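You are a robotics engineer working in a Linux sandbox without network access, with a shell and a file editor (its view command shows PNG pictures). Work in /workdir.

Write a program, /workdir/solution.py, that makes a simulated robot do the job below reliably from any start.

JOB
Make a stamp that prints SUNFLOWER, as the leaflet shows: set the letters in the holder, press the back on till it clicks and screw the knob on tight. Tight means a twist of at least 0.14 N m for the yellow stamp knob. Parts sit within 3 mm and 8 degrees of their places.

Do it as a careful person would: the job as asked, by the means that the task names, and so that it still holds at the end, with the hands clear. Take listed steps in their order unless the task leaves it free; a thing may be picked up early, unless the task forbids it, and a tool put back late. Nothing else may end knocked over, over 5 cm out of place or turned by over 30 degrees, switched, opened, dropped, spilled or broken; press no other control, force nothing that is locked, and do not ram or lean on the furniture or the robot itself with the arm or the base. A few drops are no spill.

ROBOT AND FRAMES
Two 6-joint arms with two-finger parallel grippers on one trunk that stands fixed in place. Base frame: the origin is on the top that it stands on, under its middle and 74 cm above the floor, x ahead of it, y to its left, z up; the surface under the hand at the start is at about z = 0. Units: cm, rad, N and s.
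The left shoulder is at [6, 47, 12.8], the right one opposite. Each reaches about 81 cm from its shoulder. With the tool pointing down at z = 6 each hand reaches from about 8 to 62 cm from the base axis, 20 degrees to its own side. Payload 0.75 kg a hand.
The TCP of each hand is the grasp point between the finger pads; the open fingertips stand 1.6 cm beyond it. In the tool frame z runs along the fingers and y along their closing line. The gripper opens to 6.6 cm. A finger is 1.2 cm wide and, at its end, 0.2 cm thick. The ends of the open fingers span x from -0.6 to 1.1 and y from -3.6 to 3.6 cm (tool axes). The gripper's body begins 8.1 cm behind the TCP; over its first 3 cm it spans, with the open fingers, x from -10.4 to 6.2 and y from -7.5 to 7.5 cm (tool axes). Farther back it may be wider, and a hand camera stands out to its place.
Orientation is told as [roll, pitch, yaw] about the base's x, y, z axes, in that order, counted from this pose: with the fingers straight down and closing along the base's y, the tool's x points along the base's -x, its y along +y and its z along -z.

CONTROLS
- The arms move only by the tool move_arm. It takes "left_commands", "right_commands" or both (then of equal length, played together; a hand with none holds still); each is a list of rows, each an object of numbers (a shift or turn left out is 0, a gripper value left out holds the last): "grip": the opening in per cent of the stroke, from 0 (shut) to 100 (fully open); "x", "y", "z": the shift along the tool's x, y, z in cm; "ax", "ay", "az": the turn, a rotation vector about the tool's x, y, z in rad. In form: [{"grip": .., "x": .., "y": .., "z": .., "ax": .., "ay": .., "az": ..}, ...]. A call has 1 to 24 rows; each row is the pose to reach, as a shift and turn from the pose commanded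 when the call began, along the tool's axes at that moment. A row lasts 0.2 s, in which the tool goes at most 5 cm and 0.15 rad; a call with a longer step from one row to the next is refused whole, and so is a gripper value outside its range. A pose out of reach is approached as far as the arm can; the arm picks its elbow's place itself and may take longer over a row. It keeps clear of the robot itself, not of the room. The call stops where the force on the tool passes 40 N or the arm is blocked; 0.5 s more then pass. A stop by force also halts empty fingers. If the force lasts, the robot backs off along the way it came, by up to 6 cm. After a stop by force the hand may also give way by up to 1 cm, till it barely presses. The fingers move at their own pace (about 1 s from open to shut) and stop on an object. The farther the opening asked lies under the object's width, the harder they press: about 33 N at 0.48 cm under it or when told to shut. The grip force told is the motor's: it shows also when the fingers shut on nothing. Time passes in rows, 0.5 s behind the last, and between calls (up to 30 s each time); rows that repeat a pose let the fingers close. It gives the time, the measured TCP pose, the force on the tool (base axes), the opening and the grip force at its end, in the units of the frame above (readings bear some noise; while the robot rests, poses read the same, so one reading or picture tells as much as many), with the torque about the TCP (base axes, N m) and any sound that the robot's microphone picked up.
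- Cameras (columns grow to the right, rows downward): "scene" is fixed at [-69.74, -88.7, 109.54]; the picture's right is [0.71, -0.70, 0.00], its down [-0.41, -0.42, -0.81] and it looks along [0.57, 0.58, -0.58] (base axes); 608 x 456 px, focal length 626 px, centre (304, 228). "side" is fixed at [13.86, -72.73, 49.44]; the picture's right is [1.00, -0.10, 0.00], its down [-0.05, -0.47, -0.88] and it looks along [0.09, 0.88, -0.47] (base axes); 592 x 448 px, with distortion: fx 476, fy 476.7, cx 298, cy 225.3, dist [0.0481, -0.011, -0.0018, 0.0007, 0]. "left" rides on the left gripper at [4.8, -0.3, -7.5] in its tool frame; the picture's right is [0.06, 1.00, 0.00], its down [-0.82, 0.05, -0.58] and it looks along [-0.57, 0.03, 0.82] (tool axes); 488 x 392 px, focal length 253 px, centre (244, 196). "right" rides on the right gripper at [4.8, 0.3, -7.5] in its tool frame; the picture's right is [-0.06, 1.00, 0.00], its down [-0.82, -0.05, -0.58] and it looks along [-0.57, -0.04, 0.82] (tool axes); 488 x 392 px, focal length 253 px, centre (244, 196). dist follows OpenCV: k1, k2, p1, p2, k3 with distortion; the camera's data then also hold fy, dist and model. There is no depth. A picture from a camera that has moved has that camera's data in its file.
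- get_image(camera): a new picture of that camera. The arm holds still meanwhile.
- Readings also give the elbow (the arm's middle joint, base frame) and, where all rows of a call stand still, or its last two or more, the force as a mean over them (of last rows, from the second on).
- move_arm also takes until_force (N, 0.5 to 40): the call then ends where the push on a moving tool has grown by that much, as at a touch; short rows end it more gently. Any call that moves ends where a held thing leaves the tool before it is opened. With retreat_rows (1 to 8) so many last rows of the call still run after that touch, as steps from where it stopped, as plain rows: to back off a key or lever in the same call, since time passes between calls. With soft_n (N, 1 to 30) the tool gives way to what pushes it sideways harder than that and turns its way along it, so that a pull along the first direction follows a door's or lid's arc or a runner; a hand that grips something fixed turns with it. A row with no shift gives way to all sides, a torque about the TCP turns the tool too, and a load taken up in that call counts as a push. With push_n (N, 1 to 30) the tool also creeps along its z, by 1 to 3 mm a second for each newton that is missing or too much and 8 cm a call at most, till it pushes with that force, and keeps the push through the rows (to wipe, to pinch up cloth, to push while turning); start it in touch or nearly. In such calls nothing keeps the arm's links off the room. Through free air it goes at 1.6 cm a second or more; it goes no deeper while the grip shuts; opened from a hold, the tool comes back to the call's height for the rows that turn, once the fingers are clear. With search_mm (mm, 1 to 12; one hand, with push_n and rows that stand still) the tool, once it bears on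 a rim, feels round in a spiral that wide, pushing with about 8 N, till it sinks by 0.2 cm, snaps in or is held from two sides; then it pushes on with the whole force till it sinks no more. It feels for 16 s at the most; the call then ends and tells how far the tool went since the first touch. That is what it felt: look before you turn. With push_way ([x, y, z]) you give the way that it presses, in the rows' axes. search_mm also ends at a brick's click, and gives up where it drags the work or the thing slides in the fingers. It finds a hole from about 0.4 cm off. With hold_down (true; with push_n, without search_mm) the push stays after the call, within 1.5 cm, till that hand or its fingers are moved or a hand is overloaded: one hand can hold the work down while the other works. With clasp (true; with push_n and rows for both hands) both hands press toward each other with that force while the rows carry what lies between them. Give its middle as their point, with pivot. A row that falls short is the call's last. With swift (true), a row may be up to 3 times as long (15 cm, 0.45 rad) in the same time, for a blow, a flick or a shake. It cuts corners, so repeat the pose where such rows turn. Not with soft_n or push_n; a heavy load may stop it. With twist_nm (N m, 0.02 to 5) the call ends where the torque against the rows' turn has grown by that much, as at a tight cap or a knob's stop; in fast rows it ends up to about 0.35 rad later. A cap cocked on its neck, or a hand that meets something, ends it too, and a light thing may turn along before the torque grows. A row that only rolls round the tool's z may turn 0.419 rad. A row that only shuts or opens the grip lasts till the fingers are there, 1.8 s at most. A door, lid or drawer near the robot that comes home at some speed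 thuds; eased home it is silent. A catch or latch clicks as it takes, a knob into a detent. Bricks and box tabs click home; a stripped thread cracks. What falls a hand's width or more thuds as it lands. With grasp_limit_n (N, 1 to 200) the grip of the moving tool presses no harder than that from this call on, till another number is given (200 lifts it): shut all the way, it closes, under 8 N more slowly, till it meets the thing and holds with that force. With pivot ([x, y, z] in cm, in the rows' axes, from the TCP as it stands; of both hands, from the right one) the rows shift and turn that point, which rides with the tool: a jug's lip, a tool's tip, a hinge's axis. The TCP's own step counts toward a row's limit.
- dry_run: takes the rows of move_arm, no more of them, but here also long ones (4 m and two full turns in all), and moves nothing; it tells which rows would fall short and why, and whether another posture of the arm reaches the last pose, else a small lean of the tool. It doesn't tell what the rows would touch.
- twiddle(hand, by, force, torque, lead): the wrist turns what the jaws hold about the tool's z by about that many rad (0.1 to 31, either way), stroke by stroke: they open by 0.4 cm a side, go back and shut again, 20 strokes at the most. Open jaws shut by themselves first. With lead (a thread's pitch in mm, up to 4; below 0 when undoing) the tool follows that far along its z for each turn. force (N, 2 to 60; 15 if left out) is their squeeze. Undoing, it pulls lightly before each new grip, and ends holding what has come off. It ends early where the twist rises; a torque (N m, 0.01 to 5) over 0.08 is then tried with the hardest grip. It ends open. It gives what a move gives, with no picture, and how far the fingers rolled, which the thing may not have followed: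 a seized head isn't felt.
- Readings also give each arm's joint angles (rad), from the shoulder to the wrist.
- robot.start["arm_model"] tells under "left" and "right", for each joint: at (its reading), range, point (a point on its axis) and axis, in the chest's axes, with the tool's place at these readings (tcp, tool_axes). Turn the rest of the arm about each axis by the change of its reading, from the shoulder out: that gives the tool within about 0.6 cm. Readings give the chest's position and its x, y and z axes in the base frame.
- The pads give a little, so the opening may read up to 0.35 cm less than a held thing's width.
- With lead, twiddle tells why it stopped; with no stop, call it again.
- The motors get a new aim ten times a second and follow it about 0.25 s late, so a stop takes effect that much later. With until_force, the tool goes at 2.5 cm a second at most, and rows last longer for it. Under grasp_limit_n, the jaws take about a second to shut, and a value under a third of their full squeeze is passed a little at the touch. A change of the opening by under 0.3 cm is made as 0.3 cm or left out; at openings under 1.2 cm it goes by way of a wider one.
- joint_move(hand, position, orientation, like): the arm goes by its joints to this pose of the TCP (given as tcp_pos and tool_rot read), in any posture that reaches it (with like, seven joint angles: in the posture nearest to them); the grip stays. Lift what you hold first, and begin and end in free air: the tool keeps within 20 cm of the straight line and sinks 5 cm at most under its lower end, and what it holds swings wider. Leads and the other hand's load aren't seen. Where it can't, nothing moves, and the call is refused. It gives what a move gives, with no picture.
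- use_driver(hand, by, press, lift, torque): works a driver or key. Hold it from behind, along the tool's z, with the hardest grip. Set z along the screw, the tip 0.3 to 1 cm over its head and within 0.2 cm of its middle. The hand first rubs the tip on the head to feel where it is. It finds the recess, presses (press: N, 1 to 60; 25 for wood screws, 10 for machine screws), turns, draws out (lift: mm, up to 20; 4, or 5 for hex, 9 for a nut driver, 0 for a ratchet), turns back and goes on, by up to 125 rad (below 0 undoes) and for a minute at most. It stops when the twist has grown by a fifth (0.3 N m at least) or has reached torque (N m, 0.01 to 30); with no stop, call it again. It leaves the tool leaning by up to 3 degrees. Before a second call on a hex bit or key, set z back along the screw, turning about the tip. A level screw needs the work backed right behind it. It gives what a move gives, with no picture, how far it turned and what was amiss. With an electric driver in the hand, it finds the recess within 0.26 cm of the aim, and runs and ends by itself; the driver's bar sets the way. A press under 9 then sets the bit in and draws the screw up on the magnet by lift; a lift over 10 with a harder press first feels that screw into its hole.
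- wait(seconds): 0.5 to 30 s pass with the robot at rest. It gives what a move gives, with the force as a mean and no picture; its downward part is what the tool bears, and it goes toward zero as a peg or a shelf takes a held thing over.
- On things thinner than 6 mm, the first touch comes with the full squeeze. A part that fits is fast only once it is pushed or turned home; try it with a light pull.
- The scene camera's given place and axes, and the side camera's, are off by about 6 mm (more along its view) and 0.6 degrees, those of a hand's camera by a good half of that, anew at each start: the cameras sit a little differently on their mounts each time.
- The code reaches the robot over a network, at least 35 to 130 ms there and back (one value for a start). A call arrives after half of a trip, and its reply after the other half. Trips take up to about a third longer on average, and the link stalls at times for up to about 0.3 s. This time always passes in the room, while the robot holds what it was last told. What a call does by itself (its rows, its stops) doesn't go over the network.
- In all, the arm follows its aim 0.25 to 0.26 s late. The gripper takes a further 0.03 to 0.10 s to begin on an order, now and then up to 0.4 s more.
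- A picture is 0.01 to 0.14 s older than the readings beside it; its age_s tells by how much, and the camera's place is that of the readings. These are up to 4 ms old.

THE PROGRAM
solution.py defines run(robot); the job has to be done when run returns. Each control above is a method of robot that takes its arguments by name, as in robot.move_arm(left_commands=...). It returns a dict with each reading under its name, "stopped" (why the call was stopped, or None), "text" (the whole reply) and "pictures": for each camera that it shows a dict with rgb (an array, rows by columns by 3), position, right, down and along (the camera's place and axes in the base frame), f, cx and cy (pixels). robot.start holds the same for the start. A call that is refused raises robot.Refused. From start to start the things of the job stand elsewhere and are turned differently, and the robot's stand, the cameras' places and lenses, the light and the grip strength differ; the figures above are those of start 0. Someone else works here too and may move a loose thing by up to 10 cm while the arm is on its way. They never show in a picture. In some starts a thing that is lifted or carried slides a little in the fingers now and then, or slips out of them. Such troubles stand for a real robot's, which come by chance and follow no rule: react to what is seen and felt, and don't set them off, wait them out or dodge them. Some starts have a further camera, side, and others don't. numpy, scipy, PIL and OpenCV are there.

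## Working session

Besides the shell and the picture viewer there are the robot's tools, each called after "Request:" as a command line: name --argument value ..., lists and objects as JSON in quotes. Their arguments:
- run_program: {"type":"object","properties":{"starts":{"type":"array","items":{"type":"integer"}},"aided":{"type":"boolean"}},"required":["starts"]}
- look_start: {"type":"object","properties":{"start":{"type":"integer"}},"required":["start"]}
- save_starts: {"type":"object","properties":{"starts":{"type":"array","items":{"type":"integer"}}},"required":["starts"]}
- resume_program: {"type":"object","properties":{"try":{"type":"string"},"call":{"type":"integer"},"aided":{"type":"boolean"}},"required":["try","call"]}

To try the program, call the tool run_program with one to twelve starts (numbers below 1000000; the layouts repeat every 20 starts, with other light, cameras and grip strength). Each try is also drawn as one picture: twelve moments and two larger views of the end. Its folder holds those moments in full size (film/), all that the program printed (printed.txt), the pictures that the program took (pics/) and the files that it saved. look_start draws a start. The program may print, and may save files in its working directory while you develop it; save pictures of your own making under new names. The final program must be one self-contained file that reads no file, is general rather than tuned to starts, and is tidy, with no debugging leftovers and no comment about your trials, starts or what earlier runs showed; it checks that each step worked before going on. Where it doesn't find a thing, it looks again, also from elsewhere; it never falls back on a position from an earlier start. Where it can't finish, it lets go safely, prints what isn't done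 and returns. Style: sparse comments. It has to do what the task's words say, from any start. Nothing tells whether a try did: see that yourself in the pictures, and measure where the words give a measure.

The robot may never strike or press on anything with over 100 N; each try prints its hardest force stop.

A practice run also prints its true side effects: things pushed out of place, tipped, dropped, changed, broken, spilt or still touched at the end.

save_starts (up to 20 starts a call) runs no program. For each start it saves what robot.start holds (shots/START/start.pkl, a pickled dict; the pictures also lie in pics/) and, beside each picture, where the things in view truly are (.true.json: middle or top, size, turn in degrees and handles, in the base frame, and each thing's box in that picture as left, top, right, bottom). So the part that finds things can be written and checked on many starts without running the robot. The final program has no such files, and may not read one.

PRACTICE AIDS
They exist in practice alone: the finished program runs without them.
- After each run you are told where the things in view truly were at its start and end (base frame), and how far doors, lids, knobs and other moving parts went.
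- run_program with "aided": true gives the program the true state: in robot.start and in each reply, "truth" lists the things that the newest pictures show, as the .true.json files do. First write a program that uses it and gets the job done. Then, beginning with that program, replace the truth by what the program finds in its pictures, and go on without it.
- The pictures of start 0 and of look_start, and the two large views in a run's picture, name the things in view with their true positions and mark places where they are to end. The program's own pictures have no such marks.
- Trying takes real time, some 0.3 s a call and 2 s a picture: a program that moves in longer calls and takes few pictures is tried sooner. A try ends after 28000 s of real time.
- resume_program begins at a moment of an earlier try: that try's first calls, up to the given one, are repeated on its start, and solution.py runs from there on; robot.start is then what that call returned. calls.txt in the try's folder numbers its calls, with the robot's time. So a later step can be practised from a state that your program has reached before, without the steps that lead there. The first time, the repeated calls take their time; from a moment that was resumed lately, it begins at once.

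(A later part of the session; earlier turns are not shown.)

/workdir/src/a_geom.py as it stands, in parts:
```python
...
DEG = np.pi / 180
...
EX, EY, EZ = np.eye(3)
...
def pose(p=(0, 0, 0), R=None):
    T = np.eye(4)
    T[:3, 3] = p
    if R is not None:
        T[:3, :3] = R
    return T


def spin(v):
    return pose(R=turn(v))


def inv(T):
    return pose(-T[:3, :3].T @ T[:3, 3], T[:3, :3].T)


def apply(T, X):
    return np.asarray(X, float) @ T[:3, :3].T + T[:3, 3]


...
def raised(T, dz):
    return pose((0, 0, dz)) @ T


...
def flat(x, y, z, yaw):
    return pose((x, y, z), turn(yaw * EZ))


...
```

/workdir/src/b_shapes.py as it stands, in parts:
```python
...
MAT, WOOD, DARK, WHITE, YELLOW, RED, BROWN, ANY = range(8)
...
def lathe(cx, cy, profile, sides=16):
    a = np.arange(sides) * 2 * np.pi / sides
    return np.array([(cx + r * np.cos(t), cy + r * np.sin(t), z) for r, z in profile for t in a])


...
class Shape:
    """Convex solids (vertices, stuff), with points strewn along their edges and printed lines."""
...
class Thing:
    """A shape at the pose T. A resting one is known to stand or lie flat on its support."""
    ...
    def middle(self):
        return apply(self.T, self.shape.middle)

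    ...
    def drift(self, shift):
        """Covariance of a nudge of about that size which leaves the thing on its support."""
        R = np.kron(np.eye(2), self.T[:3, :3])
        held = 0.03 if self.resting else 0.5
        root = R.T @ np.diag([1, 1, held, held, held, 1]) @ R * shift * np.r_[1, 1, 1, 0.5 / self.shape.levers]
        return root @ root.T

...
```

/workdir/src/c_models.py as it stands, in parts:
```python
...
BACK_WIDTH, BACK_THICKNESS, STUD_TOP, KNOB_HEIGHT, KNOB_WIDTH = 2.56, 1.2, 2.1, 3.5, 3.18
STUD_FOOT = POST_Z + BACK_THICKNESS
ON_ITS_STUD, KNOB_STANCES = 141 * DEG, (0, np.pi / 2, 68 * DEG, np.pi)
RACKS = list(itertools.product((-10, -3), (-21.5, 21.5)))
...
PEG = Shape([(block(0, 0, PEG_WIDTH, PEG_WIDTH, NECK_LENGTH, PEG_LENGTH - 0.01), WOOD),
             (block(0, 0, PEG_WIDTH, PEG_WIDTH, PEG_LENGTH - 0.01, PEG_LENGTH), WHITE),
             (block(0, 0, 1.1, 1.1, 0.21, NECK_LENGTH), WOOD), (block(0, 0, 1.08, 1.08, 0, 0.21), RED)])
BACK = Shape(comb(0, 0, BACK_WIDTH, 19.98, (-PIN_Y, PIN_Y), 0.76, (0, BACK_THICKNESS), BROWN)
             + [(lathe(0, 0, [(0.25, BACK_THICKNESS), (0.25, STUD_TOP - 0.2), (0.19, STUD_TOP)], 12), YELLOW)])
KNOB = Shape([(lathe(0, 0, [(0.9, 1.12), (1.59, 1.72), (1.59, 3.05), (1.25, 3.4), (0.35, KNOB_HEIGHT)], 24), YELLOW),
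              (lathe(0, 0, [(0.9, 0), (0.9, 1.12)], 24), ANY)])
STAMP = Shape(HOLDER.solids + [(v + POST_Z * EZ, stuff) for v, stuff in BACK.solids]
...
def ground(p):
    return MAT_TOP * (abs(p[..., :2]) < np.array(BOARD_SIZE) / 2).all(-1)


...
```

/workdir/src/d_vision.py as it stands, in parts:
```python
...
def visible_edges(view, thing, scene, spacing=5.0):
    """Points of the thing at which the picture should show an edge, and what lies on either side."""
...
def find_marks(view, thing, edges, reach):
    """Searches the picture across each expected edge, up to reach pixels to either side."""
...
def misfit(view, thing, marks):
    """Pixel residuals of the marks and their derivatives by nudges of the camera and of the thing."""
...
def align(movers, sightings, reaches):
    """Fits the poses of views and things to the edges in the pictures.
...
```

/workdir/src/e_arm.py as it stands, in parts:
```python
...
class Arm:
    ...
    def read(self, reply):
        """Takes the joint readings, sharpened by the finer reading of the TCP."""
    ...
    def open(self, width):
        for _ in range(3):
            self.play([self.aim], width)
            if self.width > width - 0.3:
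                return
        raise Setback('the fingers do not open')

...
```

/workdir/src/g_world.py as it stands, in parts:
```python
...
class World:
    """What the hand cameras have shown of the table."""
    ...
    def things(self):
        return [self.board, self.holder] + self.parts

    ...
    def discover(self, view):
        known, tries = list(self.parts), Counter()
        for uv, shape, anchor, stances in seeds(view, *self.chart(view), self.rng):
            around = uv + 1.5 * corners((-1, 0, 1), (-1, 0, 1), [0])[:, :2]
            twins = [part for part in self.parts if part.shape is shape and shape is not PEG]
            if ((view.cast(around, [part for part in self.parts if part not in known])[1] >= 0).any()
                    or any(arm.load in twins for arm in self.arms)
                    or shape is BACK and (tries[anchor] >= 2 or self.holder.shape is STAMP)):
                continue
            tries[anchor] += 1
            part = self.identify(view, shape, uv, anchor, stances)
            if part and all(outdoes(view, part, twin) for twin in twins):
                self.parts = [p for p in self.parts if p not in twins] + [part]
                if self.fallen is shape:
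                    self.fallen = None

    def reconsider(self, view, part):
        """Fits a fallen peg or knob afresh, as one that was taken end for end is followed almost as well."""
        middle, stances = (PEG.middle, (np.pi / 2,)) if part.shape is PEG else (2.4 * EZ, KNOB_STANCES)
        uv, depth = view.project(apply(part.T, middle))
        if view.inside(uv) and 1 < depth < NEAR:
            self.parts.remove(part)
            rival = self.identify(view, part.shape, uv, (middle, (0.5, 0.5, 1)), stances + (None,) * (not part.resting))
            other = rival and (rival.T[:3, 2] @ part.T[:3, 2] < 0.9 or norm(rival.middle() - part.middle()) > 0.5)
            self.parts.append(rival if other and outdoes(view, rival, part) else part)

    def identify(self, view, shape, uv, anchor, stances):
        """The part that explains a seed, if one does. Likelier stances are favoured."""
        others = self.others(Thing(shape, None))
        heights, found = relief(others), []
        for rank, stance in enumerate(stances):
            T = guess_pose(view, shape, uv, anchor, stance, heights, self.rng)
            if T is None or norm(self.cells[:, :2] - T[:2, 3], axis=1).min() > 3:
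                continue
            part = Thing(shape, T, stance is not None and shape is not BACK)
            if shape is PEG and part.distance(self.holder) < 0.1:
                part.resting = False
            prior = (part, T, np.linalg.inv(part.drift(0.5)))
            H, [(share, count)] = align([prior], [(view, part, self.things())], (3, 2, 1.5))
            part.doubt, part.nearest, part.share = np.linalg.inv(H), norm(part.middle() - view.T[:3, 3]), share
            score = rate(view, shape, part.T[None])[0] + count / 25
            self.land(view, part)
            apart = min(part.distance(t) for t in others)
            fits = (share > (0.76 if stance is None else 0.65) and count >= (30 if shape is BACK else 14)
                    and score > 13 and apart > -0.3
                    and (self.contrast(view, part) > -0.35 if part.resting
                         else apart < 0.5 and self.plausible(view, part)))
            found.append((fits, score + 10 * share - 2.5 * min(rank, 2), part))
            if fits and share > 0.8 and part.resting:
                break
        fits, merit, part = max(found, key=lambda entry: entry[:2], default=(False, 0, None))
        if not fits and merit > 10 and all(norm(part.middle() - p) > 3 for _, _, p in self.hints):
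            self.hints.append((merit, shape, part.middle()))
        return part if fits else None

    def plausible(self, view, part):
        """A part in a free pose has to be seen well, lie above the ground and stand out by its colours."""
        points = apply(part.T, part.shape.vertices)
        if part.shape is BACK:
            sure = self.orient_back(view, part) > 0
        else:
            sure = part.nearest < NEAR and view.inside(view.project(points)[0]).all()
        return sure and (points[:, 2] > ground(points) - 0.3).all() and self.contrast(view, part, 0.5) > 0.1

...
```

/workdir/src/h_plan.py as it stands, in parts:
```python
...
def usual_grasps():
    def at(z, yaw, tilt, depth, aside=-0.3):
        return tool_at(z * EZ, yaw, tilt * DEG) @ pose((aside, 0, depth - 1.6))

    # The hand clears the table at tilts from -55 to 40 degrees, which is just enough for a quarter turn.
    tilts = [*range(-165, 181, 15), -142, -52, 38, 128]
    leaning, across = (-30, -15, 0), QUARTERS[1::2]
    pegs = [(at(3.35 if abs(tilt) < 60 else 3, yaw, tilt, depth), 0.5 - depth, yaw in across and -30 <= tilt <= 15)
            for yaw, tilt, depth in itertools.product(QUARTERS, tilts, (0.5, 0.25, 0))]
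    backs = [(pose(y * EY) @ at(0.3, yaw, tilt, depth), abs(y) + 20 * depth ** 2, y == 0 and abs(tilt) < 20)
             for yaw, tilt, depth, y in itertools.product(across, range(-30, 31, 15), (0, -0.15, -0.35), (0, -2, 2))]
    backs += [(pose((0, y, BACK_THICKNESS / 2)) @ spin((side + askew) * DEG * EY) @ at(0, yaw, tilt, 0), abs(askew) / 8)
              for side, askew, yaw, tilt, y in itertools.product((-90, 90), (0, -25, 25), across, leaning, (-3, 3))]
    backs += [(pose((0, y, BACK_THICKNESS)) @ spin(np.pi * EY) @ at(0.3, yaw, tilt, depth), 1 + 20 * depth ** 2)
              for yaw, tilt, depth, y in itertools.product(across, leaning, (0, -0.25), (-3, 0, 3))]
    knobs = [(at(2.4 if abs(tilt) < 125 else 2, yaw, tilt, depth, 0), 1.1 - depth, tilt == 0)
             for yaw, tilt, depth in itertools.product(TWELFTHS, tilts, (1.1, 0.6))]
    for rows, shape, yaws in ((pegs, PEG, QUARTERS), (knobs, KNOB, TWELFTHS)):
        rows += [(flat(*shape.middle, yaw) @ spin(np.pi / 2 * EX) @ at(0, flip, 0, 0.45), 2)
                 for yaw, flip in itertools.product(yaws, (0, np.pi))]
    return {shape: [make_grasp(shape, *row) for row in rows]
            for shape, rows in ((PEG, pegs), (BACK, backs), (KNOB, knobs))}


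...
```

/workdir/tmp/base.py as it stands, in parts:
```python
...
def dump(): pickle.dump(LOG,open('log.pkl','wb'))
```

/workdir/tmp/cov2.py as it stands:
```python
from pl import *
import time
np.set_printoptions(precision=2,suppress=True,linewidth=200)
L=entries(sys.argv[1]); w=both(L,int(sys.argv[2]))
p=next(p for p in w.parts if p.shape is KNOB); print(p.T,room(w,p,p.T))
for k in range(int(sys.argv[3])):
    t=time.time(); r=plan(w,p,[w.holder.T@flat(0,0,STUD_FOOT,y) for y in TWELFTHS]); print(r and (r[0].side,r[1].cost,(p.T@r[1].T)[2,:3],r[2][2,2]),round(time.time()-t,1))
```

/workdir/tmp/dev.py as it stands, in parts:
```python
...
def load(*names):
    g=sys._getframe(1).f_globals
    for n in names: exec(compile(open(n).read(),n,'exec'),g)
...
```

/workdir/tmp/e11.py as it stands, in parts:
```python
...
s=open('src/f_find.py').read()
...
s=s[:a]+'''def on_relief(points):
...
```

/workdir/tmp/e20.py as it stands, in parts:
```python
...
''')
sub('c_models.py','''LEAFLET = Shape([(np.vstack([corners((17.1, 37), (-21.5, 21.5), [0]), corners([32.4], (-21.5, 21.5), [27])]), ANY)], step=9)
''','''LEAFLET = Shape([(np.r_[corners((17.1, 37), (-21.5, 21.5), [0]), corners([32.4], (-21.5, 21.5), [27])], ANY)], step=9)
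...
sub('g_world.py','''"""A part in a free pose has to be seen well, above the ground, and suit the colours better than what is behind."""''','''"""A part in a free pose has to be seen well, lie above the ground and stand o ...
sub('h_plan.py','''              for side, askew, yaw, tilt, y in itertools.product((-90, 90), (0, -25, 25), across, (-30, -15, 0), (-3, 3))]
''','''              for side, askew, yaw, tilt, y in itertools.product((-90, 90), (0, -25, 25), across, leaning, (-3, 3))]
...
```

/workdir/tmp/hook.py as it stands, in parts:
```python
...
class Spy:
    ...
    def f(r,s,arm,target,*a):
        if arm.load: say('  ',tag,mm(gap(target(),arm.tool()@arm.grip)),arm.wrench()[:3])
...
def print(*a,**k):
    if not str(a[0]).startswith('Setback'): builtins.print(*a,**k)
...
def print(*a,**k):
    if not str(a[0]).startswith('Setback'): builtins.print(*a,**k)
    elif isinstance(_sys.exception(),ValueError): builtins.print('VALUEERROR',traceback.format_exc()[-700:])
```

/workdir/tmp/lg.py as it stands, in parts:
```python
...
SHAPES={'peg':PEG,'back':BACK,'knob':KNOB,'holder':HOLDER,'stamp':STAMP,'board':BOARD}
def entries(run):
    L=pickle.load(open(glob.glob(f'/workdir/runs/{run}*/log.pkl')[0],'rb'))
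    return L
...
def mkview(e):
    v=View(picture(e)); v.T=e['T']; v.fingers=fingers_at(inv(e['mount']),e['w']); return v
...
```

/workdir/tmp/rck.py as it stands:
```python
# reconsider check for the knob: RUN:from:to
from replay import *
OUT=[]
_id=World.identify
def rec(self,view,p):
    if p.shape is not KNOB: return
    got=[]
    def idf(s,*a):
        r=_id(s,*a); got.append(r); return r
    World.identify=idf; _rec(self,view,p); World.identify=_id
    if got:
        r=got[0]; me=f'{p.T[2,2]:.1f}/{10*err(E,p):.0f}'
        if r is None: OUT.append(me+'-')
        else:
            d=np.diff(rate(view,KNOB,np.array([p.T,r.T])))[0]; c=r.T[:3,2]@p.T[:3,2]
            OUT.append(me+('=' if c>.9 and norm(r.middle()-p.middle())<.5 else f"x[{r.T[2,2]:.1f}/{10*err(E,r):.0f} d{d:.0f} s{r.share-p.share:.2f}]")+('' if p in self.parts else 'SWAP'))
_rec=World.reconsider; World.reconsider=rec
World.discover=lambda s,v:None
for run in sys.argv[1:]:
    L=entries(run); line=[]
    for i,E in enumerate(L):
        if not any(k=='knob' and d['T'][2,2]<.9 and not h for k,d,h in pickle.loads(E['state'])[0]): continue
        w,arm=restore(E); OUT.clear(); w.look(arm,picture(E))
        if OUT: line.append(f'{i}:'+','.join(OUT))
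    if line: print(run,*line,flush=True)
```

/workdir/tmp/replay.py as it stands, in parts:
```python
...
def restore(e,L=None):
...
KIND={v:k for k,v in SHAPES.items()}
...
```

View /workdir/tmp/a.png

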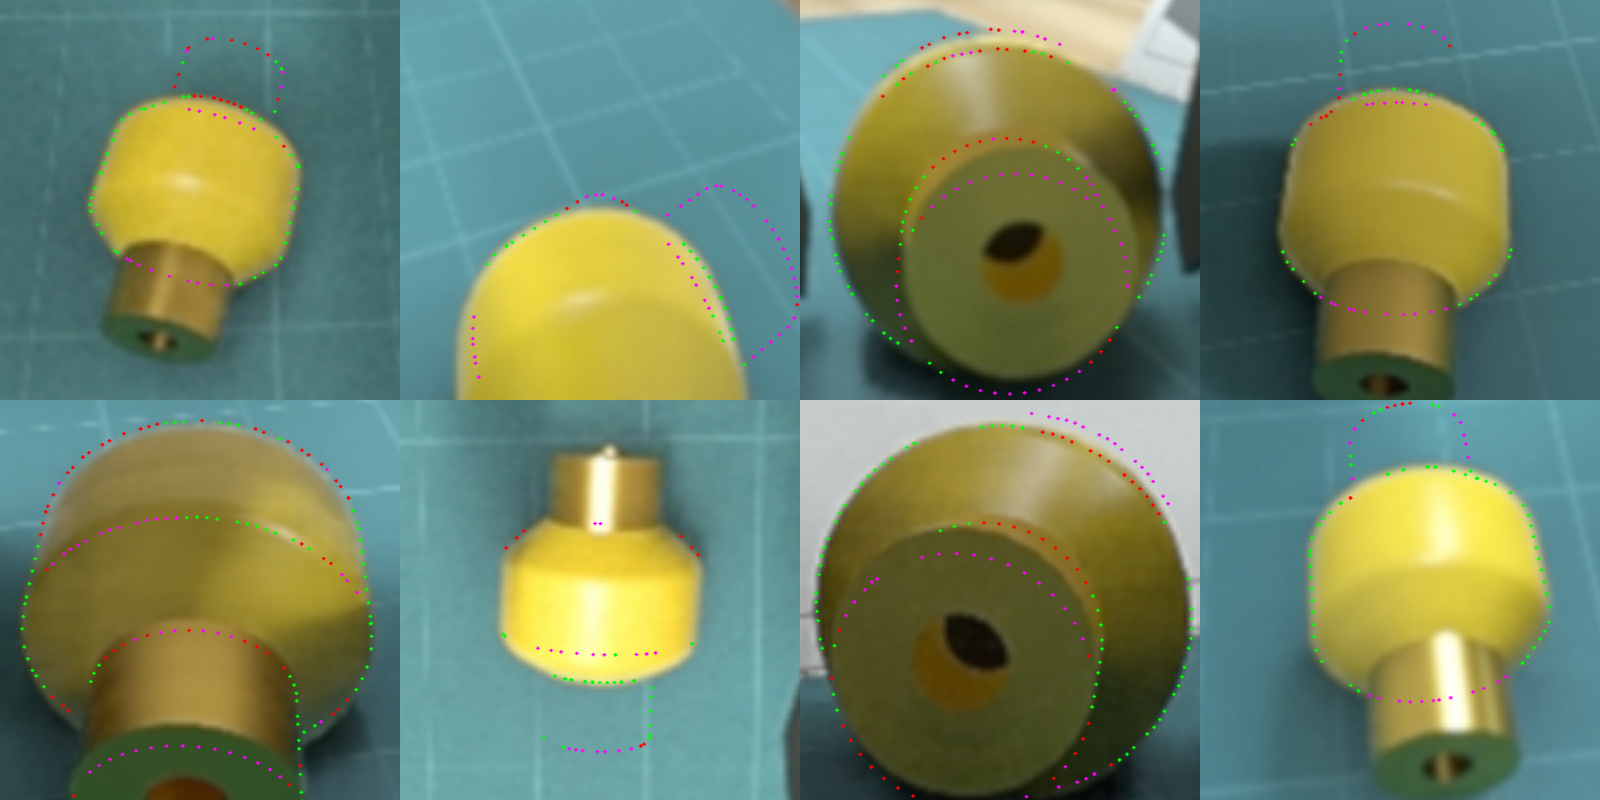

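```bash
cd /workdir; cat src/d_vision.py
```

```text
# ------------------------------------------------------------------ vision

GAMMA = 2.4
MAT_HUE = np.array([-0.54, 0, 0.03], np.float32)


def ramp(v, low, high):
    return np.clip((v - low) / (high - low), 0, 1)


def sample(image, uv):
    points = uv.reshape(-1, 2).astype(np.float32)
    padded = np.zeros((len(points) // 1024 + 1, 1024, 2), np.float32)
    padded.reshape(-1, 2)[:len(points)] = points
    out = cv2.remap(image, padded, None, cv2.INTER_LINEAR, borderMode=cv2.BORDER_REPLICATE)
    return out.reshape((-1,) + image.shape[2:])[:len(points)].reshape(uv.shape[:-1] + image.shape[2:])


def morph(mask, step, size):
    return cv2.morphologyEx(np.uint8(mask), step, np.ones((size, size))) > 0


class View:
    """A picture, its camera's pose T and, per pixel, how well the colour suits each stuff."""

    def __init__(self, picture):
        axes = np.c_[picture['right'], picture['down'], picture['along']]
        self.told = pose(picture['position'], Rotation.from_matrix(axes).as_matrix())
        self.T = self.told
        self.f, self.centre = picture['f'], np.array([picture['cx'], picture['cy']]) - 0.5
        self.size = np.array(picture['rgb'].shape[1::-1])
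        self.light = cv2.GaussianBlur(picture['rgb'].astype(np.float32) ** GAMMA, (0, 0), 0.6)
        self.rgb = self.light ** (1 / GAMMA)
        self.fingers = []
        colour = np.log(self.rgb + 8)
        teal = colour[::3, ::3][colour[::3, ::3, 1] - colour[::3, ::3, 0] > 0.35]
        if len(teal) > 500:
            colour -= np.clip(np.median(teal - teal[:, 1:2], 0) - MAT_HUE, -0.07, 0.07) * 0.7
        self.colour = colour
        red, green, blue = colour.transpose(2, 0, 1)
        mat = ramp(green - red, 0.2, 0.42)
        warm = np.maximum(ramp(red - blue, 0.1, 0.3), 0.8 * ramp(red, 5.42, 5.54)) * ramp(red - green, -0.12, -0.02)
        grey = (1 - ramp(red - blue, 0.2, 0.4)) * (1 - mat)
        dark = np.maximum(grey * (1 - ramp(green, 4.8, 5.2)), 1 - ramp(green, 3.5, 4.0))
        white = grey * (0.4 + 0.6 * ramp(green, 4.3, 5.0))
        yellow = ramp(2 * green - blue - red, 0.25, 0.6) * (1 - mat)
        rubber = np.maximum(ramp(red - green, 0.3, 0.55), 0.7 * (1 - mat) * (1 - ramp(green, 3.8, 4.4)))
        brown = ramp(red - green, 0.02, 0.09) * (0.3 + 0.7 * ramp(red - green - 0.4 * (red - blue), -0.02, 0.02))
        brass = ((green - blue - 1.3 * (red - green) > 0.15) | (green > 5.45)) & (red - green > -0.05)
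        self.brass = morph(morph(brass, cv2.MORPH_OPEN, 3), cv2.MORPH_CLOSE, 3)
        self.halves = np.dstack([mat, warm, dark, white]), np.dstack([yellow, rubber, brown, np.full_like(mat, 0.7)])
        self.suits = np.dstack(self.halves)

    def suit(self, uv):
        return np.concatenate([sample(half, uv) for half in self.halves], -1)

    def project(self, X):
        c = apply(inv(self.T), X)
        return c[..., :2] / np.maximum(c[..., 2:], 0.1) * self.f + self.centre, c[..., 2]

    def rays(self, uv):
        d = (np.asarray(uv, float) - self.centre) / self.f
        return np.concatenate([d, np.ones(d.shape[:-1] + (1,))], -1) @ self.T[:3, :3].T

    def at_height(self, uv, z):
        d = self.rays(uv)
        return self.T[:3, 3] + d * (z - self.T[2, 3]) / np.minimum(d[..., 2:], -1e-3)

    def inside(self, uv, margin=3):
        return ((uv > margin) & (uv < self.size - 1 - margin)).all(-1)

    def hand(self):
        return [Thing(f.shape, self.T @ f.T) for f in self.fingers]

    def cast(self, uv, things):
        """What the pixels show: depth, index of the thing (-1 for none), stuff and normal."""
        rays = self.rays(uv)
        depth, which = np.full(len(uv), 1e3), np.full(len(uv), -1)
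        stuff, normal = np.full(len(uv), ANY), np.zeros((len(uv), 3))
        for i, thing in enumerate(things):
            R = thing.T[:3, :3]
            ray, d, solid, n = thing.shape.cast(apply(inv(thing.T), self.T[:3, 3]), rays @ R)
            near = d < depth[ray]
            ray = ray[near]
            depth[ray], which[ray] = d[near], i
            stuff[ray], normal[ray] = thing.shape.stuff[solid[near]], n[near] @ R.T
        return depth, which, stuff, normal


Edges = namedtuple('Edges', 'points across sides lit line')
Marks = namedtuple('Marks', 'points across uv weight')


def pick(rows, keep):
    return type(rows)(*(column[keep] for column in rows))


def visible_edges(view, thing, scene, spacing=5.0):
    """Points of the thing at which the picture should show an edge, and what lies on either side."""
    s = thing.shape
    X = apply(thing.T, s.points)
    uv, depth = view.project(X)
    eye = apply(inv(thing.T), view.T[:3, 3]) - s.points
    front1, front2 = (eye * s.n1).sum(1) > 0, (eye * s.n2).sum(1) > 0
    sharp = (s.n1 * s.n2).sum(1) < 0.7
    keep = np.nonzero((depth > 1) & view.inside(uv, 4)
                      & ((front1 != front2) | front1 & (sharp | (s.owner < 0))))[0]
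    run = view.project(X[keep] + s.steps[keep] @ thing.T[:3, :3].T)[0] - uv[keep]
    length = norm(run, axis=1)
    line = s.owner[keep] < 0
    count = np.cumsum(length / np.where(line, 2.5 * spacing, spacing)).astype(int)
    chosen = (np.diff(count, prepend=0) > 0) & (s.to_end[keep] * length / norm(s.steps[keep], axis=1) > 2)
    keep, line, across = keep[chosen], line[chosen], unit(run[chosen])[:, ::-1] * [1, -1]
    uv, depth = uv[keep], depth[keep]
    things = [thing] + [t for t in scene if t is not thing] + view.hand()
    probes = uv[:, None] + np.array([-2.5, -0.3, 0.3, 2.5])[:, None] * across[:, None]
    d, which, stuff, normal = (a.reshape((len(uv), 4) + a.shape[1:])
                               for a in view.cast(probes.reshape(-1, 2), things))
    slack = 0.05 + 0.012 * depth
    free = (d[:, 1:3].min(1) > depth - slack) & (d.min(1) > depth - 8 * slack)
    own = ((which[:, 1:3] == 0) & (abs(d[:, 1:3] - depth[:, None]) < slack[:, None])).any(1)
    bent = (normal[:, 1] * normal[:, 2]).sum(1) < 0.8
    change = stuff[:, 1] != stuff[:, 2]
    clean = (stuff[:, 0] == stuff[:, 1]) & (stuff[:, 2] == stuff[:, 3])
    clean |= (stuff[:, :3] == (WOOD, WOOD, RED)).all(1) | (stuff[:, 1:] == (RED, WOOD, WOOD)).all(1)
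    clean &= change | ((normal[:, ::2] * normal[:, 1::2]).sum(2).min(1) > 0.8)
    apart = abs(d[:, 1] - d[:, 2]) > 0.5
    ok = free & own & clean & np.where(line, (stuff == MAT).all(1), change | bent | apart)
    lit = np.where(change, 0, normal[:, 2, 2] - normal[:, 1, 2])
    return pick(Edges(s.points[keep], across, stuff[:, 1:3], lit, line), ok)


def find_marks(view, thing, edges, reach):
    """Searches the picture across each expected edge, up to reach pixels to either side."""
    uv = view.project(apply(thing.T, edges.points))[0]
    offsets = np.arange(-2 * np.ceil(reach) - 5, 2 * np.ceil(reach) + 6) / 2
    grid = uv[:, None] + offsets[:, None] * edges.across[:, None]
    side = edges.across[:, ::-1] * [1, -1] * np.where(edges.line, 2.4, 0.8)[:, None]
    linear = np.mean([sample(view.light, grid + k * side[:, None]) for k in range(-2, 3)], 0)
    profile = linear ** (1 / GAMMA)
    suits = view.suit(grid)
    suits[..., MAT + 1:] = np.maximum(suits[..., MAT + 1:], 0.25 * (1 - suits[..., MAT, None]))
    rows = np.arange(len(uv))
    rise = profile[:, 6:-2] - profile[:, 2:-6]
    light = profile.mean(2)
    ridge = 3 * (light[:, 4:-4] - np.maximum(light[:, 8:], light[:, :-8]) / 2
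                 - (light[:, 8:] + light[:, :-8]) / 4)
    strength = np.where(edges.line[:, None], ridge, norm(rise, axis=2))
    fit = (0.1 + suits[rows, :-8, edges.sides[:, 0]]) * (0.1 + suits[rows, 8:, edges.sides[:, 1]]) / 1.21
    fit *= np.where(edges.lit[:, None] * rise.sum(2) < -0.3 * norm(rise, axis=2), 0.35, 1)
    left, mid, right = strength[:, :-2], strength[:, 1:-1], strength[:, 2:]
    scale = np.where(edges.line, 8, 25)[:, None]
    quality = np.where((mid >= left) & (mid > right) & (mid > 4), fit[:, 1:-1] * mid / (abs(mid) + scale), 0)
    quality *= view.inside(grid[:, 5:-5], 2)
    best = (quality * np.exp(-0.5 * (offsets[5:-5] / reach) ** 2)).argmax(1)
    # Blur is symmetric in linear light only, so the exact place is taken there.
    step = np.einsum('nok,nk->no', linear[:, 4:] - linear[:, :-4], rise[rows, best + 1])
    peak = np.where(edges.line[:, None], np.pad(ridge, ((0, 0), (2, 2)), 'edge'), step)
    top = best + 2 + np.argmax([peak[rows, best + k] for k in (2, 3, 4)], 0)
    a, b, c = (peak[rows, top + k] for k in (-1, 0, 1))
    shift = offsets[2:-2][top] + 0.25 * np.clip((a - c) / np.minimum(a - 2 * b + c, -1e-6), -1, 1)
    return Marks(edges.points, edges.across, uv + shift[:, None] * edges.across, quality[rows, best])


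def misfit(view, thing, marks):
    """Pixel residuals of the marks and their derivatives by nudges of the camera and of the thing."""
    D = inv(view.T) @ thing.T
    c = apply(D, marks.points)
    xy = c[:, :2] / c[:, 2:]
    residual = ((xy * view.f + view.centre - marks.uv) * marks.across).sum(1)
    g = np.c_[marks.across, -(marks.across * xy).sum(1)] * view.f / c[:, 2:]
    h = g @ D[:3, :3]
    return residual, -np.c_[g, np.cross(c, g)], np.c_[h, np.cross(marks.points, h)]


def trust(residual, marks, width):
    return marks.weight * np.maximum(1 - (residual / width) ** 2, 0) ** 2


def sigmas(shift, angle):
    return np.diag(1 / np.r_[np.broadcast_to(shift, 3), np.broadcast_to(angle, 3) * DEG] ** 2)


PIXEL_SIGMA = 0.8


def align(movers, sightings, reaches):
    """Fits the poses of views and things to the edges in the pictures.

    movers: (view or thing, prior pose, prior information). sightings: (view, thing, scene).
    Returns the information on the movers and, per sighting, the share of edges found and their number.
    """
    slot = {id(m[0]): slice(6 * i, 6 * i + 6) for i, m in enumerate(movers)}
    for reach in reaches:
        found = []
        for view, thing, scene in sightings:
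            edges = visible_edges(view, thing, scene, 5.0 if thing.shape.radii.max() > 5 else 3.0)
            if reach > 6:
                edges = pick(edges, edges.sides[:, 0] != edges.sides[:, 1])
            found.append(find_marks(view, thing, edges, reach))
        for width in np.geomspace(1.5 * reach, max(1.2, 0.4 * reach), 5):
            H, b, shares = np.zeros((6 * len(movers),) * 2), np.zeros(6 * len(movers)), []
            for mover, prior, info in movers:
                s = slot[id(mover)]
                H[s, s] += info
                b[s] += info @ gap(mover.T, prior)
            for (view, thing, _), marks in zip(sightings, found):
                residual, *derivatives = misfit(view, thing, marks)
                J = np.zeros((len(residual), len(b)))
                for owner, derivative in zip((view, thing), derivatives):
                    if id(owner) in slot:
                        J[:, slot[id(owner)]] = derivative
                w = trust(residual, marks, width) / max(PIXEL_SIGMA, 0.25 * width) ** 2
                H += J.T * w @ J
                b -= J.T @ (w * residual)
                good = (marks.weight > 0.1) & (abs(residual) < 1)
                shares.append((good.mean() if len(good) else 1, good.sum()))
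            step = np.linalg.solve(H, b)
            for mover, _, _ in movers:
                mover.T = nudge(mover.T, step[slot[id(mover)]])
    return H, np.array(shares)


def search_pose(view, board, covariance, rng):
    """Coarse camera pose: the one, drawn around view.T, at which the mat's outline and colour fit best."""
    x, y = np.meshgrid(np.arange(-40, 40, 0.5), np.arange(-60, 60, 0.5))
    eye = view.T[:3, 3]
    ray, _, solid, _ = board.shape.cast(eye, np.c_[x.ravel(), y.ravel(), np.full(x.size, MAT_TOP)] - eye)
    chart = np.zeros(x.size, np.float32)
    chart[ray] = board.shape.stuff[solid] == MAT
    uv = rng.uniform(0, view.size - 1, (3000, 2))
    uv = uv[view.cast(uv, view.hand())[1] < 0]
    seen = sample(view.suits[..., MAT].copy(), uv)
    weight = 1 - 0.6 * sample(view.suits[..., DARK].copy(), uv)
    local = view.rays(uv) @ view.T[:3, :3]
    mean, spread_, prior = np.zeros(6), covariance, np.linalg.inv(covariance)
    for blur in (3, 3, 2, 2, 1.5, 1.5, 1, 1, 1, 1):
        smooth = cv2.GaussianBlur(chart.reshape(x.shape), (0, 0), blur)
        draws = rng.multivariate_normal(mean, spread_, 500)
        poses = np.array([nudge(view.T, d) for d in draws])
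        rays = local @ poses[:, :3, :3].transpose(0, 2, 1)
        t = (MAT_TOP - poses[:, None, 2, 3:]) / np.minimum(rays[..., 2:], -1e-2)
        expected = sample(smooth, (poses[:, None, :2, 3] + rays[..., :2] * t + [40, 60]).clip(0, 300) * 2)
        cost = (expected - seen) ** 2 @ weight + 0.5 * np.einsum('ni,ij,nj->n', draws, prior, draws)
        best = draws[np.argsort(cost)[:40]]
        spread_ = 0.7 * np.cov(best.T) + 0.3 * spread_
        mean = best.mean(0)
    return nudge(view.T, mean)
```

```bash
cd /workdir; cat > tmp/kset.py <<'E'
# dataset of knob frames
from replay import *
import os
S=[]
for run in sorted(os.listdir('runs')):
    if run[:3] not in('028','029','030','032') or not os.path.exists(f'runs/{run}/log.pkl'): continue
    L=entries(run)
    for i,E in enumerate(L):
        if E['B'] is None: continue
        t=next((t for n,t in E['truth'].items() if 'knob' in n),None)
        if not t: continue
        parts=pickle.loads(E['state'])[0]
        if any(k=='knob' and h for k,d,h in parts): continue
        c=np.array(t['centre'])-E['B']; v=apply(inv(E['T']),c)
        uv=v[:2]/v[2]*253+(244,196)
        if v[2]<3 or norm(v)>30 or not(25<uv[0]<463 and 25<uv[1]<300) or c[2]>4: continue
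        S.append(dict(run=run,i=i,E=E,tilt=t.get('tilt',0),c=c,d=norm(v),yaw=t['yaw']))
print(Counter(int(s['tilt']) for s in S))
rng=np.random.default_rng(0); up=[s for s in S if s['tilt']<10]; S=[s for s in S if s['tilt']>=10]+[up[i] for i in rng.permutation(len(up))[:70]]
pickle.dump(S,open('tmp/kset.pkl','wb')); print(len(S))
E
python tmp/kset.py
```

```text
Counter({0: 1382, 180: 41, 67: 40, 95: 29, 69: 6, 22: 3, 107: 1, 68: 1, 10: 1})
192
```

```bash
cd /workdir; cat > tmp/kfit.py <<'E'
from replay import *
np.set_printoptions(precision=2,suppress=True,linewidth=200)
S=[s for s in pickle.load(open('tmp/kset.pkl','rb')) if s['d']<20 and s['tilt'] in(0,180,67,95)]
def mk(p):
    r1,z1,r2,z2,r3,z3,r4,rs,zs,rc=p
    return Shape([(lathe(0,0,[(rc,zs),(r1,z1),(r2,z2),(r3,z3),(r4,3.5)],24),YELLOW),(lathe(0,0,[(rs,0),(rs,zs)],24),ANY)])
p0=np.array([1.59,1.72,1.5,3.0,1.2,3.35,.35,.9,1.12,.9]); K=mk(p0); F=[]
for s in S:
    E=s['E']; w,_=restore(E); v=mkview(E); sc=[t for t in things(E) if t.shape is not KNOB]; best=(0,)
    for yaw in ([0] if s['tilt'] in(0,180) else np.arange(12)*np.pi/6):
        T=spin(yaw*EZ)@spin(s['tilt']*DEG*EY); T=pose(s['c']-apply(T,K.middle))@T; T=raised(T,ground(s['c'])-apply(T,K.vertices)[:,2].min())
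        q=Thing(K,T); H,[(sh,n)]=align([(q,T,np.linalg.inv(q.drift(.5)))],[(v,q,sc)],(5,3,2,1.5))
        if norm(q.middle()-s['c'])<.3 and sh*n>best[0]: best=(sh*n,sh,q.T)
    if best[0]>30 and best[1]>.6: F.append((v,sc,best[2],s['tilt']))
print(Counter(f[3] for f in F))
F=[f for t in(0,180,67,95) for f in [f for f in F if f[3]==t][:12]]
def score(p):
    K=mk(p); out=Counter()
    for v,sc,T,t in F:
        q=Thing(K,T,False); align([(q,T,np.linalg.inv(q.drift(.1)))],[(v,q,sc)],(2,1.5))
        m=find_marks(v,q,visible_edges(v,q,sc,3.),2); r=misfit(v,q,m)[0]
        out[t]+=np.mean((m.weight>.1)*np.exp(-r**2/.5))/12
    return sum(out.values()),np.array(list(out.values()))
print('old',score([1.59,1.72,1.59,3.05,1.25,3.4,.35,.9,1.12,.9]))
b=score(p0); print(p0,b)
for st in(.08,.04,.02):
  for rep in range(2):
    for j in range(len(p0)):
        for d in(st,-st):
            p=p0.copy(); p[j]+=d*(3 if j==6 else 1); s=score(p)
            if s[0]>b[0]+.003: p0,b=p,s; break
  print(p0,b,flush=True)
E
timeout 570 python tmp/kfit.py
```

```text
Counter({180: 35, 67: 27, 95: 23, 0: 10})
old (np.float64(2.863608397116187), array([0.67, 0.84, 0.75, 0.61]))
[1.59 1.72 1.5  3.   1.2  3.35 0.35 0.9  1.12 0.9 ] (np.float64(2.6090592785767637), array([0.55, 0.75, 0.7 , 0.6 ]))
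[1.59 1.72 1.58 2.92 1.28 3.35 0.83 0.9  1.12 0.9 ] (np.float64(2.9718700802354228), array([0.65, 0.84, 0.78, 0.71]))
[1.59 1.72 1.58 3.   1.28 3.35 0.95 0.9  1.12 0.9 ] (np.float64(3.076992328851315), array([0.69, 0.85, 0.81, 0.72]))
[1.59 1.72 1.58 3.02 1.28 3.33 0.95 0.9  1.12 0.9 ] (np.float64(3.0930493800063417), array([0.69, 0.85, 0.83, 0.72]))
```

```bash
cd /workdir; cat > tmp/kid.py <<'E'
from replay import *
import time
G=World.identify.__globals__
for a in sys.argv[1:]: exec(a,G)
K=G['KNOB']; SHAPES['knob']=K; KIND[K]='knob'
S=pickle.load(open('tmp/kset.pkl','rb')); R={}; bad=[]; t0=time.time()
s0=G['seeds']; G['seeds']=lambda *a:(s for s in s0(*a) if s[1] is K)
for s in S:
    if s['tilt'] not in(0,180,67,69,95): continue
    E=s['E']; w,arm=restore(E); v=mkview(E); w.parts=[p for p in w.parts if p.shape is not K]
    w.discover(v); p=next((p for p in w.parts if p.shape is K),None)
    r='none' if not p else 'ok' if norm(p.middle()-s['c'])<.45 and abs(np.arccos(np.clip(p.T[2,2],-1,1))/DEG-s['tilt'])<12 else 'WRONG'
    R.setdefault((67 if s['tilt']==69 else s['tilt'],s['d']<20),Counter())[r]+=1
    if r=='WRONG': bad.append(f"{s['run'][:3]}_{s['run'][9:]}:{s['i']}:{s['tilt']}>{np.arccos(np.clip(p.T[2,2],-1,1))/DEG:.0f}/{10*norm(p.middle()-s['c']):.0f}")
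print(*[f"{k[0]}{'n' if k[1] else 'f'}:{v['ok']}/{v['none']}/{v['WRONG']}" for k,v in sorted(R.items())],f'{time.time()-t0:.0f}s'); print(*bad)
E
HEAD="lathe(0,0,[(0.9,1.12),(1.59,1.72),(1.59,3.02),(1.28,3.33),(0.95,3.5)],24),YELLOW"
FIX="SEATS[KNOB]=SEATS[OLD];SKINS[KNOB]=KNOB.vertices[::2];KNOB_STANCES=(0,95*DEG,68*DEG,np.pi)"
(python tmp/kid.py > tmp/c1.txt &  python tmp/kid.py "OLD=KNOB;KNOB=Shape([($HEAD),(lathe(0,0,[(0.9,0),(0.9,1.12)],24),ANY)]);$FIX" > tmp/c2.txt; wait); cat tmp/c1.txt tmp/c2.txt
(python tmp/kid.py "OLD=KNOB;KNOB=Shape([($HEAD),(lathe(0,0,[(0.9,0),(0.9,1.12)],24),YELLOW)]);$FIX" > tmp/c1.txt &  python tmp/kid.py "OLD=KNOB;KNOB=Shape([($HEAD),(lathe(0,0,[(0.9,0.01),(0.9,1.12)],24),YELLOW),(lathe(0,0,[(0.9,0),(0.9,.01)],24),ANY)]);$FIX" > tmp/c2.txt; wait); cat tmp/c1.txt tmp/c2.txt
```

```text
0f:10/30/0 0n:21/9/0 67f:6/3/2 67n:28/6/1 95f:0/4/1 95n:13/10/1 180f:4/0/0 180n:34/3/0 84s
028_102:24:95>68/1 028_119:44:95>90/13 029_118:120:67>90/12 032_300:122:67>0/10 032_317:132:67>36/8
0f:10/30/0 0n:21/8/1 67f:6/4/1 67n:30/5/0 95f:0/3/2 95n:13/10/1 180f:4/0/0 180n:34/3/0 83s
028_119:44:95>95/13 032_300:122:67>0/10 032_302:137:95>86/13 032_314:136:95>95/12 029_118:53:0>95/15
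0f:9/30/1 0n:20/9/1 67f:9/2/0 67n:32/2/1 95f:4/1/0 95n:12/12/0 180f:4/0/0 180n:34/3/0 86s
029_118:126:67>95/4 029_105:201:0>180/7 029_118:53:0>68/14
0f:7/30/3 0n:14/11/5 67f:9/2/0 67n:32/2/1 95f:3/1/1 95n:18/6/0 180f:4/0/0 180n:34/3/0 90s
029_118:126:67>95/4 032_314:136:95>69/2 030_133:49:0>65/10 029_118:38:0>68/14 032_313:67:0>68/11 032_313:18:0>68/11 032_316:61:0>68/17 029_118:5:0>68/11 032_310:62:0>68/12 032_310:54:0>68/13
```

```bash
cd /workdir; cat > tmp/e.py <<'E'
import sys; sys.path.insert(0,'tmp'); from sub import sub
sub('c_models.py',"""KNOB = Shape([(lathe(0, 0, [(0.9, 1.12), (1.59, 1.72), (1.59, 3.05), (1.25, 3.4), (0.35, KNOB_HEIGHT)], 24), YELLOW),
              (lathe(0, 0, [(0.9, 0), (0.9, 1.12)], 24), ANY)])""","""KNOB = Shape([(lathe(0, 0, [(0.9, 1.12), (1.59, 1.72), (1.59, 3.02), (1.28, 3.33), (0.95, KNOB_HEIGHT)], 24), YELLOW),
              (lathe(0, 0, [(0.9, 0), (0.9, 1.12)], 24), YELLOW)])""")
sub('c_models.py',"(0, np.pi / 2, 68 * DEG, np.pi)","(0, 95 * DEG, 68 * DEG, np.pi)")
E
python tmp/e.py
cat > tmp/v1.py <<'E'
import inspect,textwrap
src=open('/workdir/src/g_world.py').read(); a=src.index('    def identify'); b=src.index('    def plausible')
src=textwrap.dedent(src[a:b]).replace("stance is not None and shape is not BACK)","stance is not None and shape is not BACK and not(shape is KNOB and stance==95*DEG))")
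exec(src); World.identify=identify
E
(python tmp/kid.py "KNOB_STANCES=(0,92*DEG,68*DEG,np.pi)" > tmp/c1.txt &  python tmp/kid.py "exec(open('tmp/v1.py').read())" > tmp/c2.txt; wait); cat tmp/c1.txt tmp/c2.txt
```

```text
0f:9/30/1 0n:20/9/1 67f:9/2/0 67n:33/2/0 95f:3/2/0 95n:14/10/0 180f:4/0/0 180n:34/3/0 93s
029_105:201:0>180/7 029_118:53:0>68/14
0f:9/30/1 0n:20/8/2 67f:9/2/0 67n:33/2/0 95f:3/2/0 95n:14/9/1 180f:4/0/0 180n:34/3/0 92s
032_306:171:95>98/15 029_105:201:0>180/7 032_313:18:0>93/11 029_118:53:0>68/14
```

```bash
cd /workdir; sed -i 's/(0, 95 \* DEG, 68 \* DEG, np.pi)/(0, 92 * DEG, 68 * DEG, np.pi)/' src/c_models.py; cat > tmp/e.py <<'E'
import sys; sys.path.insert(0,'tmp'); from sub import sub
sub('g_world.py',"""        middle, stances = (PEG.middle, (np.pi / 2,)) if part.shape is PEG else (2.4 * EZ, KNOB_STANCES)
""","""        middle, stances = ((2.4 * EZ, (*KNOB_STANCES, None)) if part.shape is KNOB
                           else (PEG.middle, (np.pi / 2, None)[:2 - part.resting]))
""")
sub('g_world.py',"stances + (None,) * (not part.resting))","stances)")
E
python tmp/e.py; (python tmp/rck.py $(ls runs | grep -E "^032") > tmp/c1.txt & python tmp/rck.py $(ls runs | grep -E "^02[89]") > tmp/c2.txt; wait); cat tmp/c1.txt tmp/c2.txt
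```

```text
032_start300 122:0.4/1= 123:0.4/1= 124:0.4/1= 130:0.4/9- 132:-0.0/1- 133:-0.0/0- 137:0.0/4- 139:-0.0/0-
032_start302 131:0.4/1= 132:0.4/1- 133:0.4/1= 137:-0.0/1= 138:0.0/1= 139:-0.0/1=
032_start306 155:-1.0/1= 156:-1.0/1= 157:-1.0/1= 158:-1.0/1= 159:-1.0/1= 160:-1.0/1= 161:-1.0/1= 162:-1.0/1= 163:-1.0/1= 165:-1.0/2= 169:0.0/1= 171:-0.0/1-
032_start308 146:0.4/1= 147:0.4/1= 150:0.4/1= 151:0.4/1=
032_start310 157:-1.0/1= 158:-1.0/1= 159:-1.0/1= 160:-1.0/1= 166:-0.0/1-
032_start314 143:0.0/12- 144:0.0/12x[-0.1/2 d9 s0.08]SWAP 150:-1.0/1= 151:-1.0/1= 152:-1.0/1= 154:-1.0/1= 158:-0.0/1= 159:-0.0/1= 160:-0.0/1=
032_start316 200:0.4/1= 201:0.4/1= 205:-1.0/1= 206:-1.0/1= 207:-1.0/1= 208:-1.0/1= 209:-1.0/1= 210:-1.0/1= 211:-1.0/1= 212:-1.0/1= 213:-1.0/1= 214:-1.0/1=
032_start317 130:0.4/1= 131:0.4/1= 132:0.4/1= 133:0.4/1- 134:0.4/1= 135:0.4/1= 136:0.4/1= 137:0.4/1= 138:0.4/1= 139:0.4/1= 142:0.4/1= 143:0.4/1=
028_start102 18:-1.0/1= 20:-1.0/1= 24:-0.0/0= 26:-0.0/0-
028_start106 17:0.4/20- 18:0.4/20- 19:0.4/20-
028_start119 38:0.4/1= 39:0.4/1= 40:0.4/1= 45:-0.0/13x[-0.0/0 d5 s0.13]SWAP 47:-0.0/13x[-0.1/1 d6 s0.11]SWAP 52:-1.0/1= 53:-1.0/1= 59:-0.0/1=
028_start75 27:-1.0/1= 34:-0.0/1= 36:-0.1/1-
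029_start105 335:0.4/1= 336:0.4/1=
029_start118 124:0.4/1= 125:0.4/1= 126:0.4/1x[0.1/3 d7 s-0.13]
```

```bash
cd /workdir; cat > tmp/e.py <<'E'
import sys; sys.path.insert(0,'tmp'); from sub import sub
sub('h_plan.py',"""        rows += [(flat(*shape.middle, yaw) @ spin(np.pi / 2 * EX) @ at(0, flip, 0, 0.45), 2)
                 for yaw, flip in itertools.product(yaws, (0, np.pi))]
""","""        rows += [(flat(*shape.middle, yaw) @ spin(np.pi / 2 * EX) @ at(0, flip, 0, depth), 2.5 - depth)
                 for yaw, flip, depth in itertools.product(yaws, (0, np.pi), (0.45, 0.25))]
""")
E
python tmp/e.py;  python tmp/cov2.py 032_start317 131 1 | tail -1; for s in 300 302 304 306 308 310 313 314 315 316 317 319; do echo == $s $(grep -E "SETBACK" runs/032_start$s/log.txt | grep -v "no way was\|no place" | sed -E "s/ c[0-9]+ SETBACK//; s/\[.*//; s/\.[0-9]//" | cut -c1-36 | tr '\n' '|'); done
```

```text
('left', 2.25, array([-0.46,  0.37, -0.8 ]), np.float64(6.123233995736766e-17)) 4.0
== 300 350 DROP W | 504 DROP E | 579 DROP R | 636 DROP back | 666 DROP back | 761 DROP knob | 795 DROP knob | 838 it is not where it was seen | 900 the place to put it down is not|
== 302 38 DROP S | 136 DROP U | 324 DROP L | 396 DROP O | 464 DROP W | 630 DROP E | 753 DROP back | 837 DROP knob |
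== 304 142 DROP U | 244 DROP N | 385 DROP L | 463 DROP O | 623 DROP W | 809 DROP back | 877 DROP back |
== 306 88 DROP U | 272 DROP F | 305 DROP f? | 468 DROP L | 550 DROP O | 611 DROP W | 712 DROP R | 733 it is not where it was seen | 828 DROP back | 892 it is not where it was seen | 910 DROP knob |1088 the place to put it down is not|
== 308 130 DROP U | 262 DROP F | 448 DROP O | 693 DROP W | 899 DROP back | 989 DROP knob |1021 DROP knob |
== 310 125 DROP U | 431 DROP W | 627 DROP E | 776 DROP R | 870 DROP back | 905 DROP back | 987 DROP knob |1113 the place to put it down is not|
== 313 297 DROP F | 456 DROP L | 585 DROP W | 763 DROP back | 797 DROP back |
== 314 136 DROP u? | 572 DROP E | 719 DROP back | 813 it is not where it was seen | 816 it is not where it was seen | 830 DROP knob | 920 it is not where it was seen |1010 the place to put it down is not|
== 315 119 DROP U | 178 DROP N | 455 DROP W | 522 DROP E | 659 DROP back |
== 316 133 DROP U | 332 it was not found | 523 it was not found | 558 DROP N | 704 DROP L | 819 DROP O | 927 DROP E |1248 DROP back |1322 DROP knob |1350 DROP knob |
== 317 45 stopped in row 8 (left hand): t| 148 DROP N | 209 DROP F | 525 DROP E | 678 DROP back | 761 DROP knob | 868 a pose is out of reach |1116 DROP knob |
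== 319 78 DROP U | 354 DROP L | 583 DROP R | 654 DROP back | 679 DROP back | 784 DROP knob |
```

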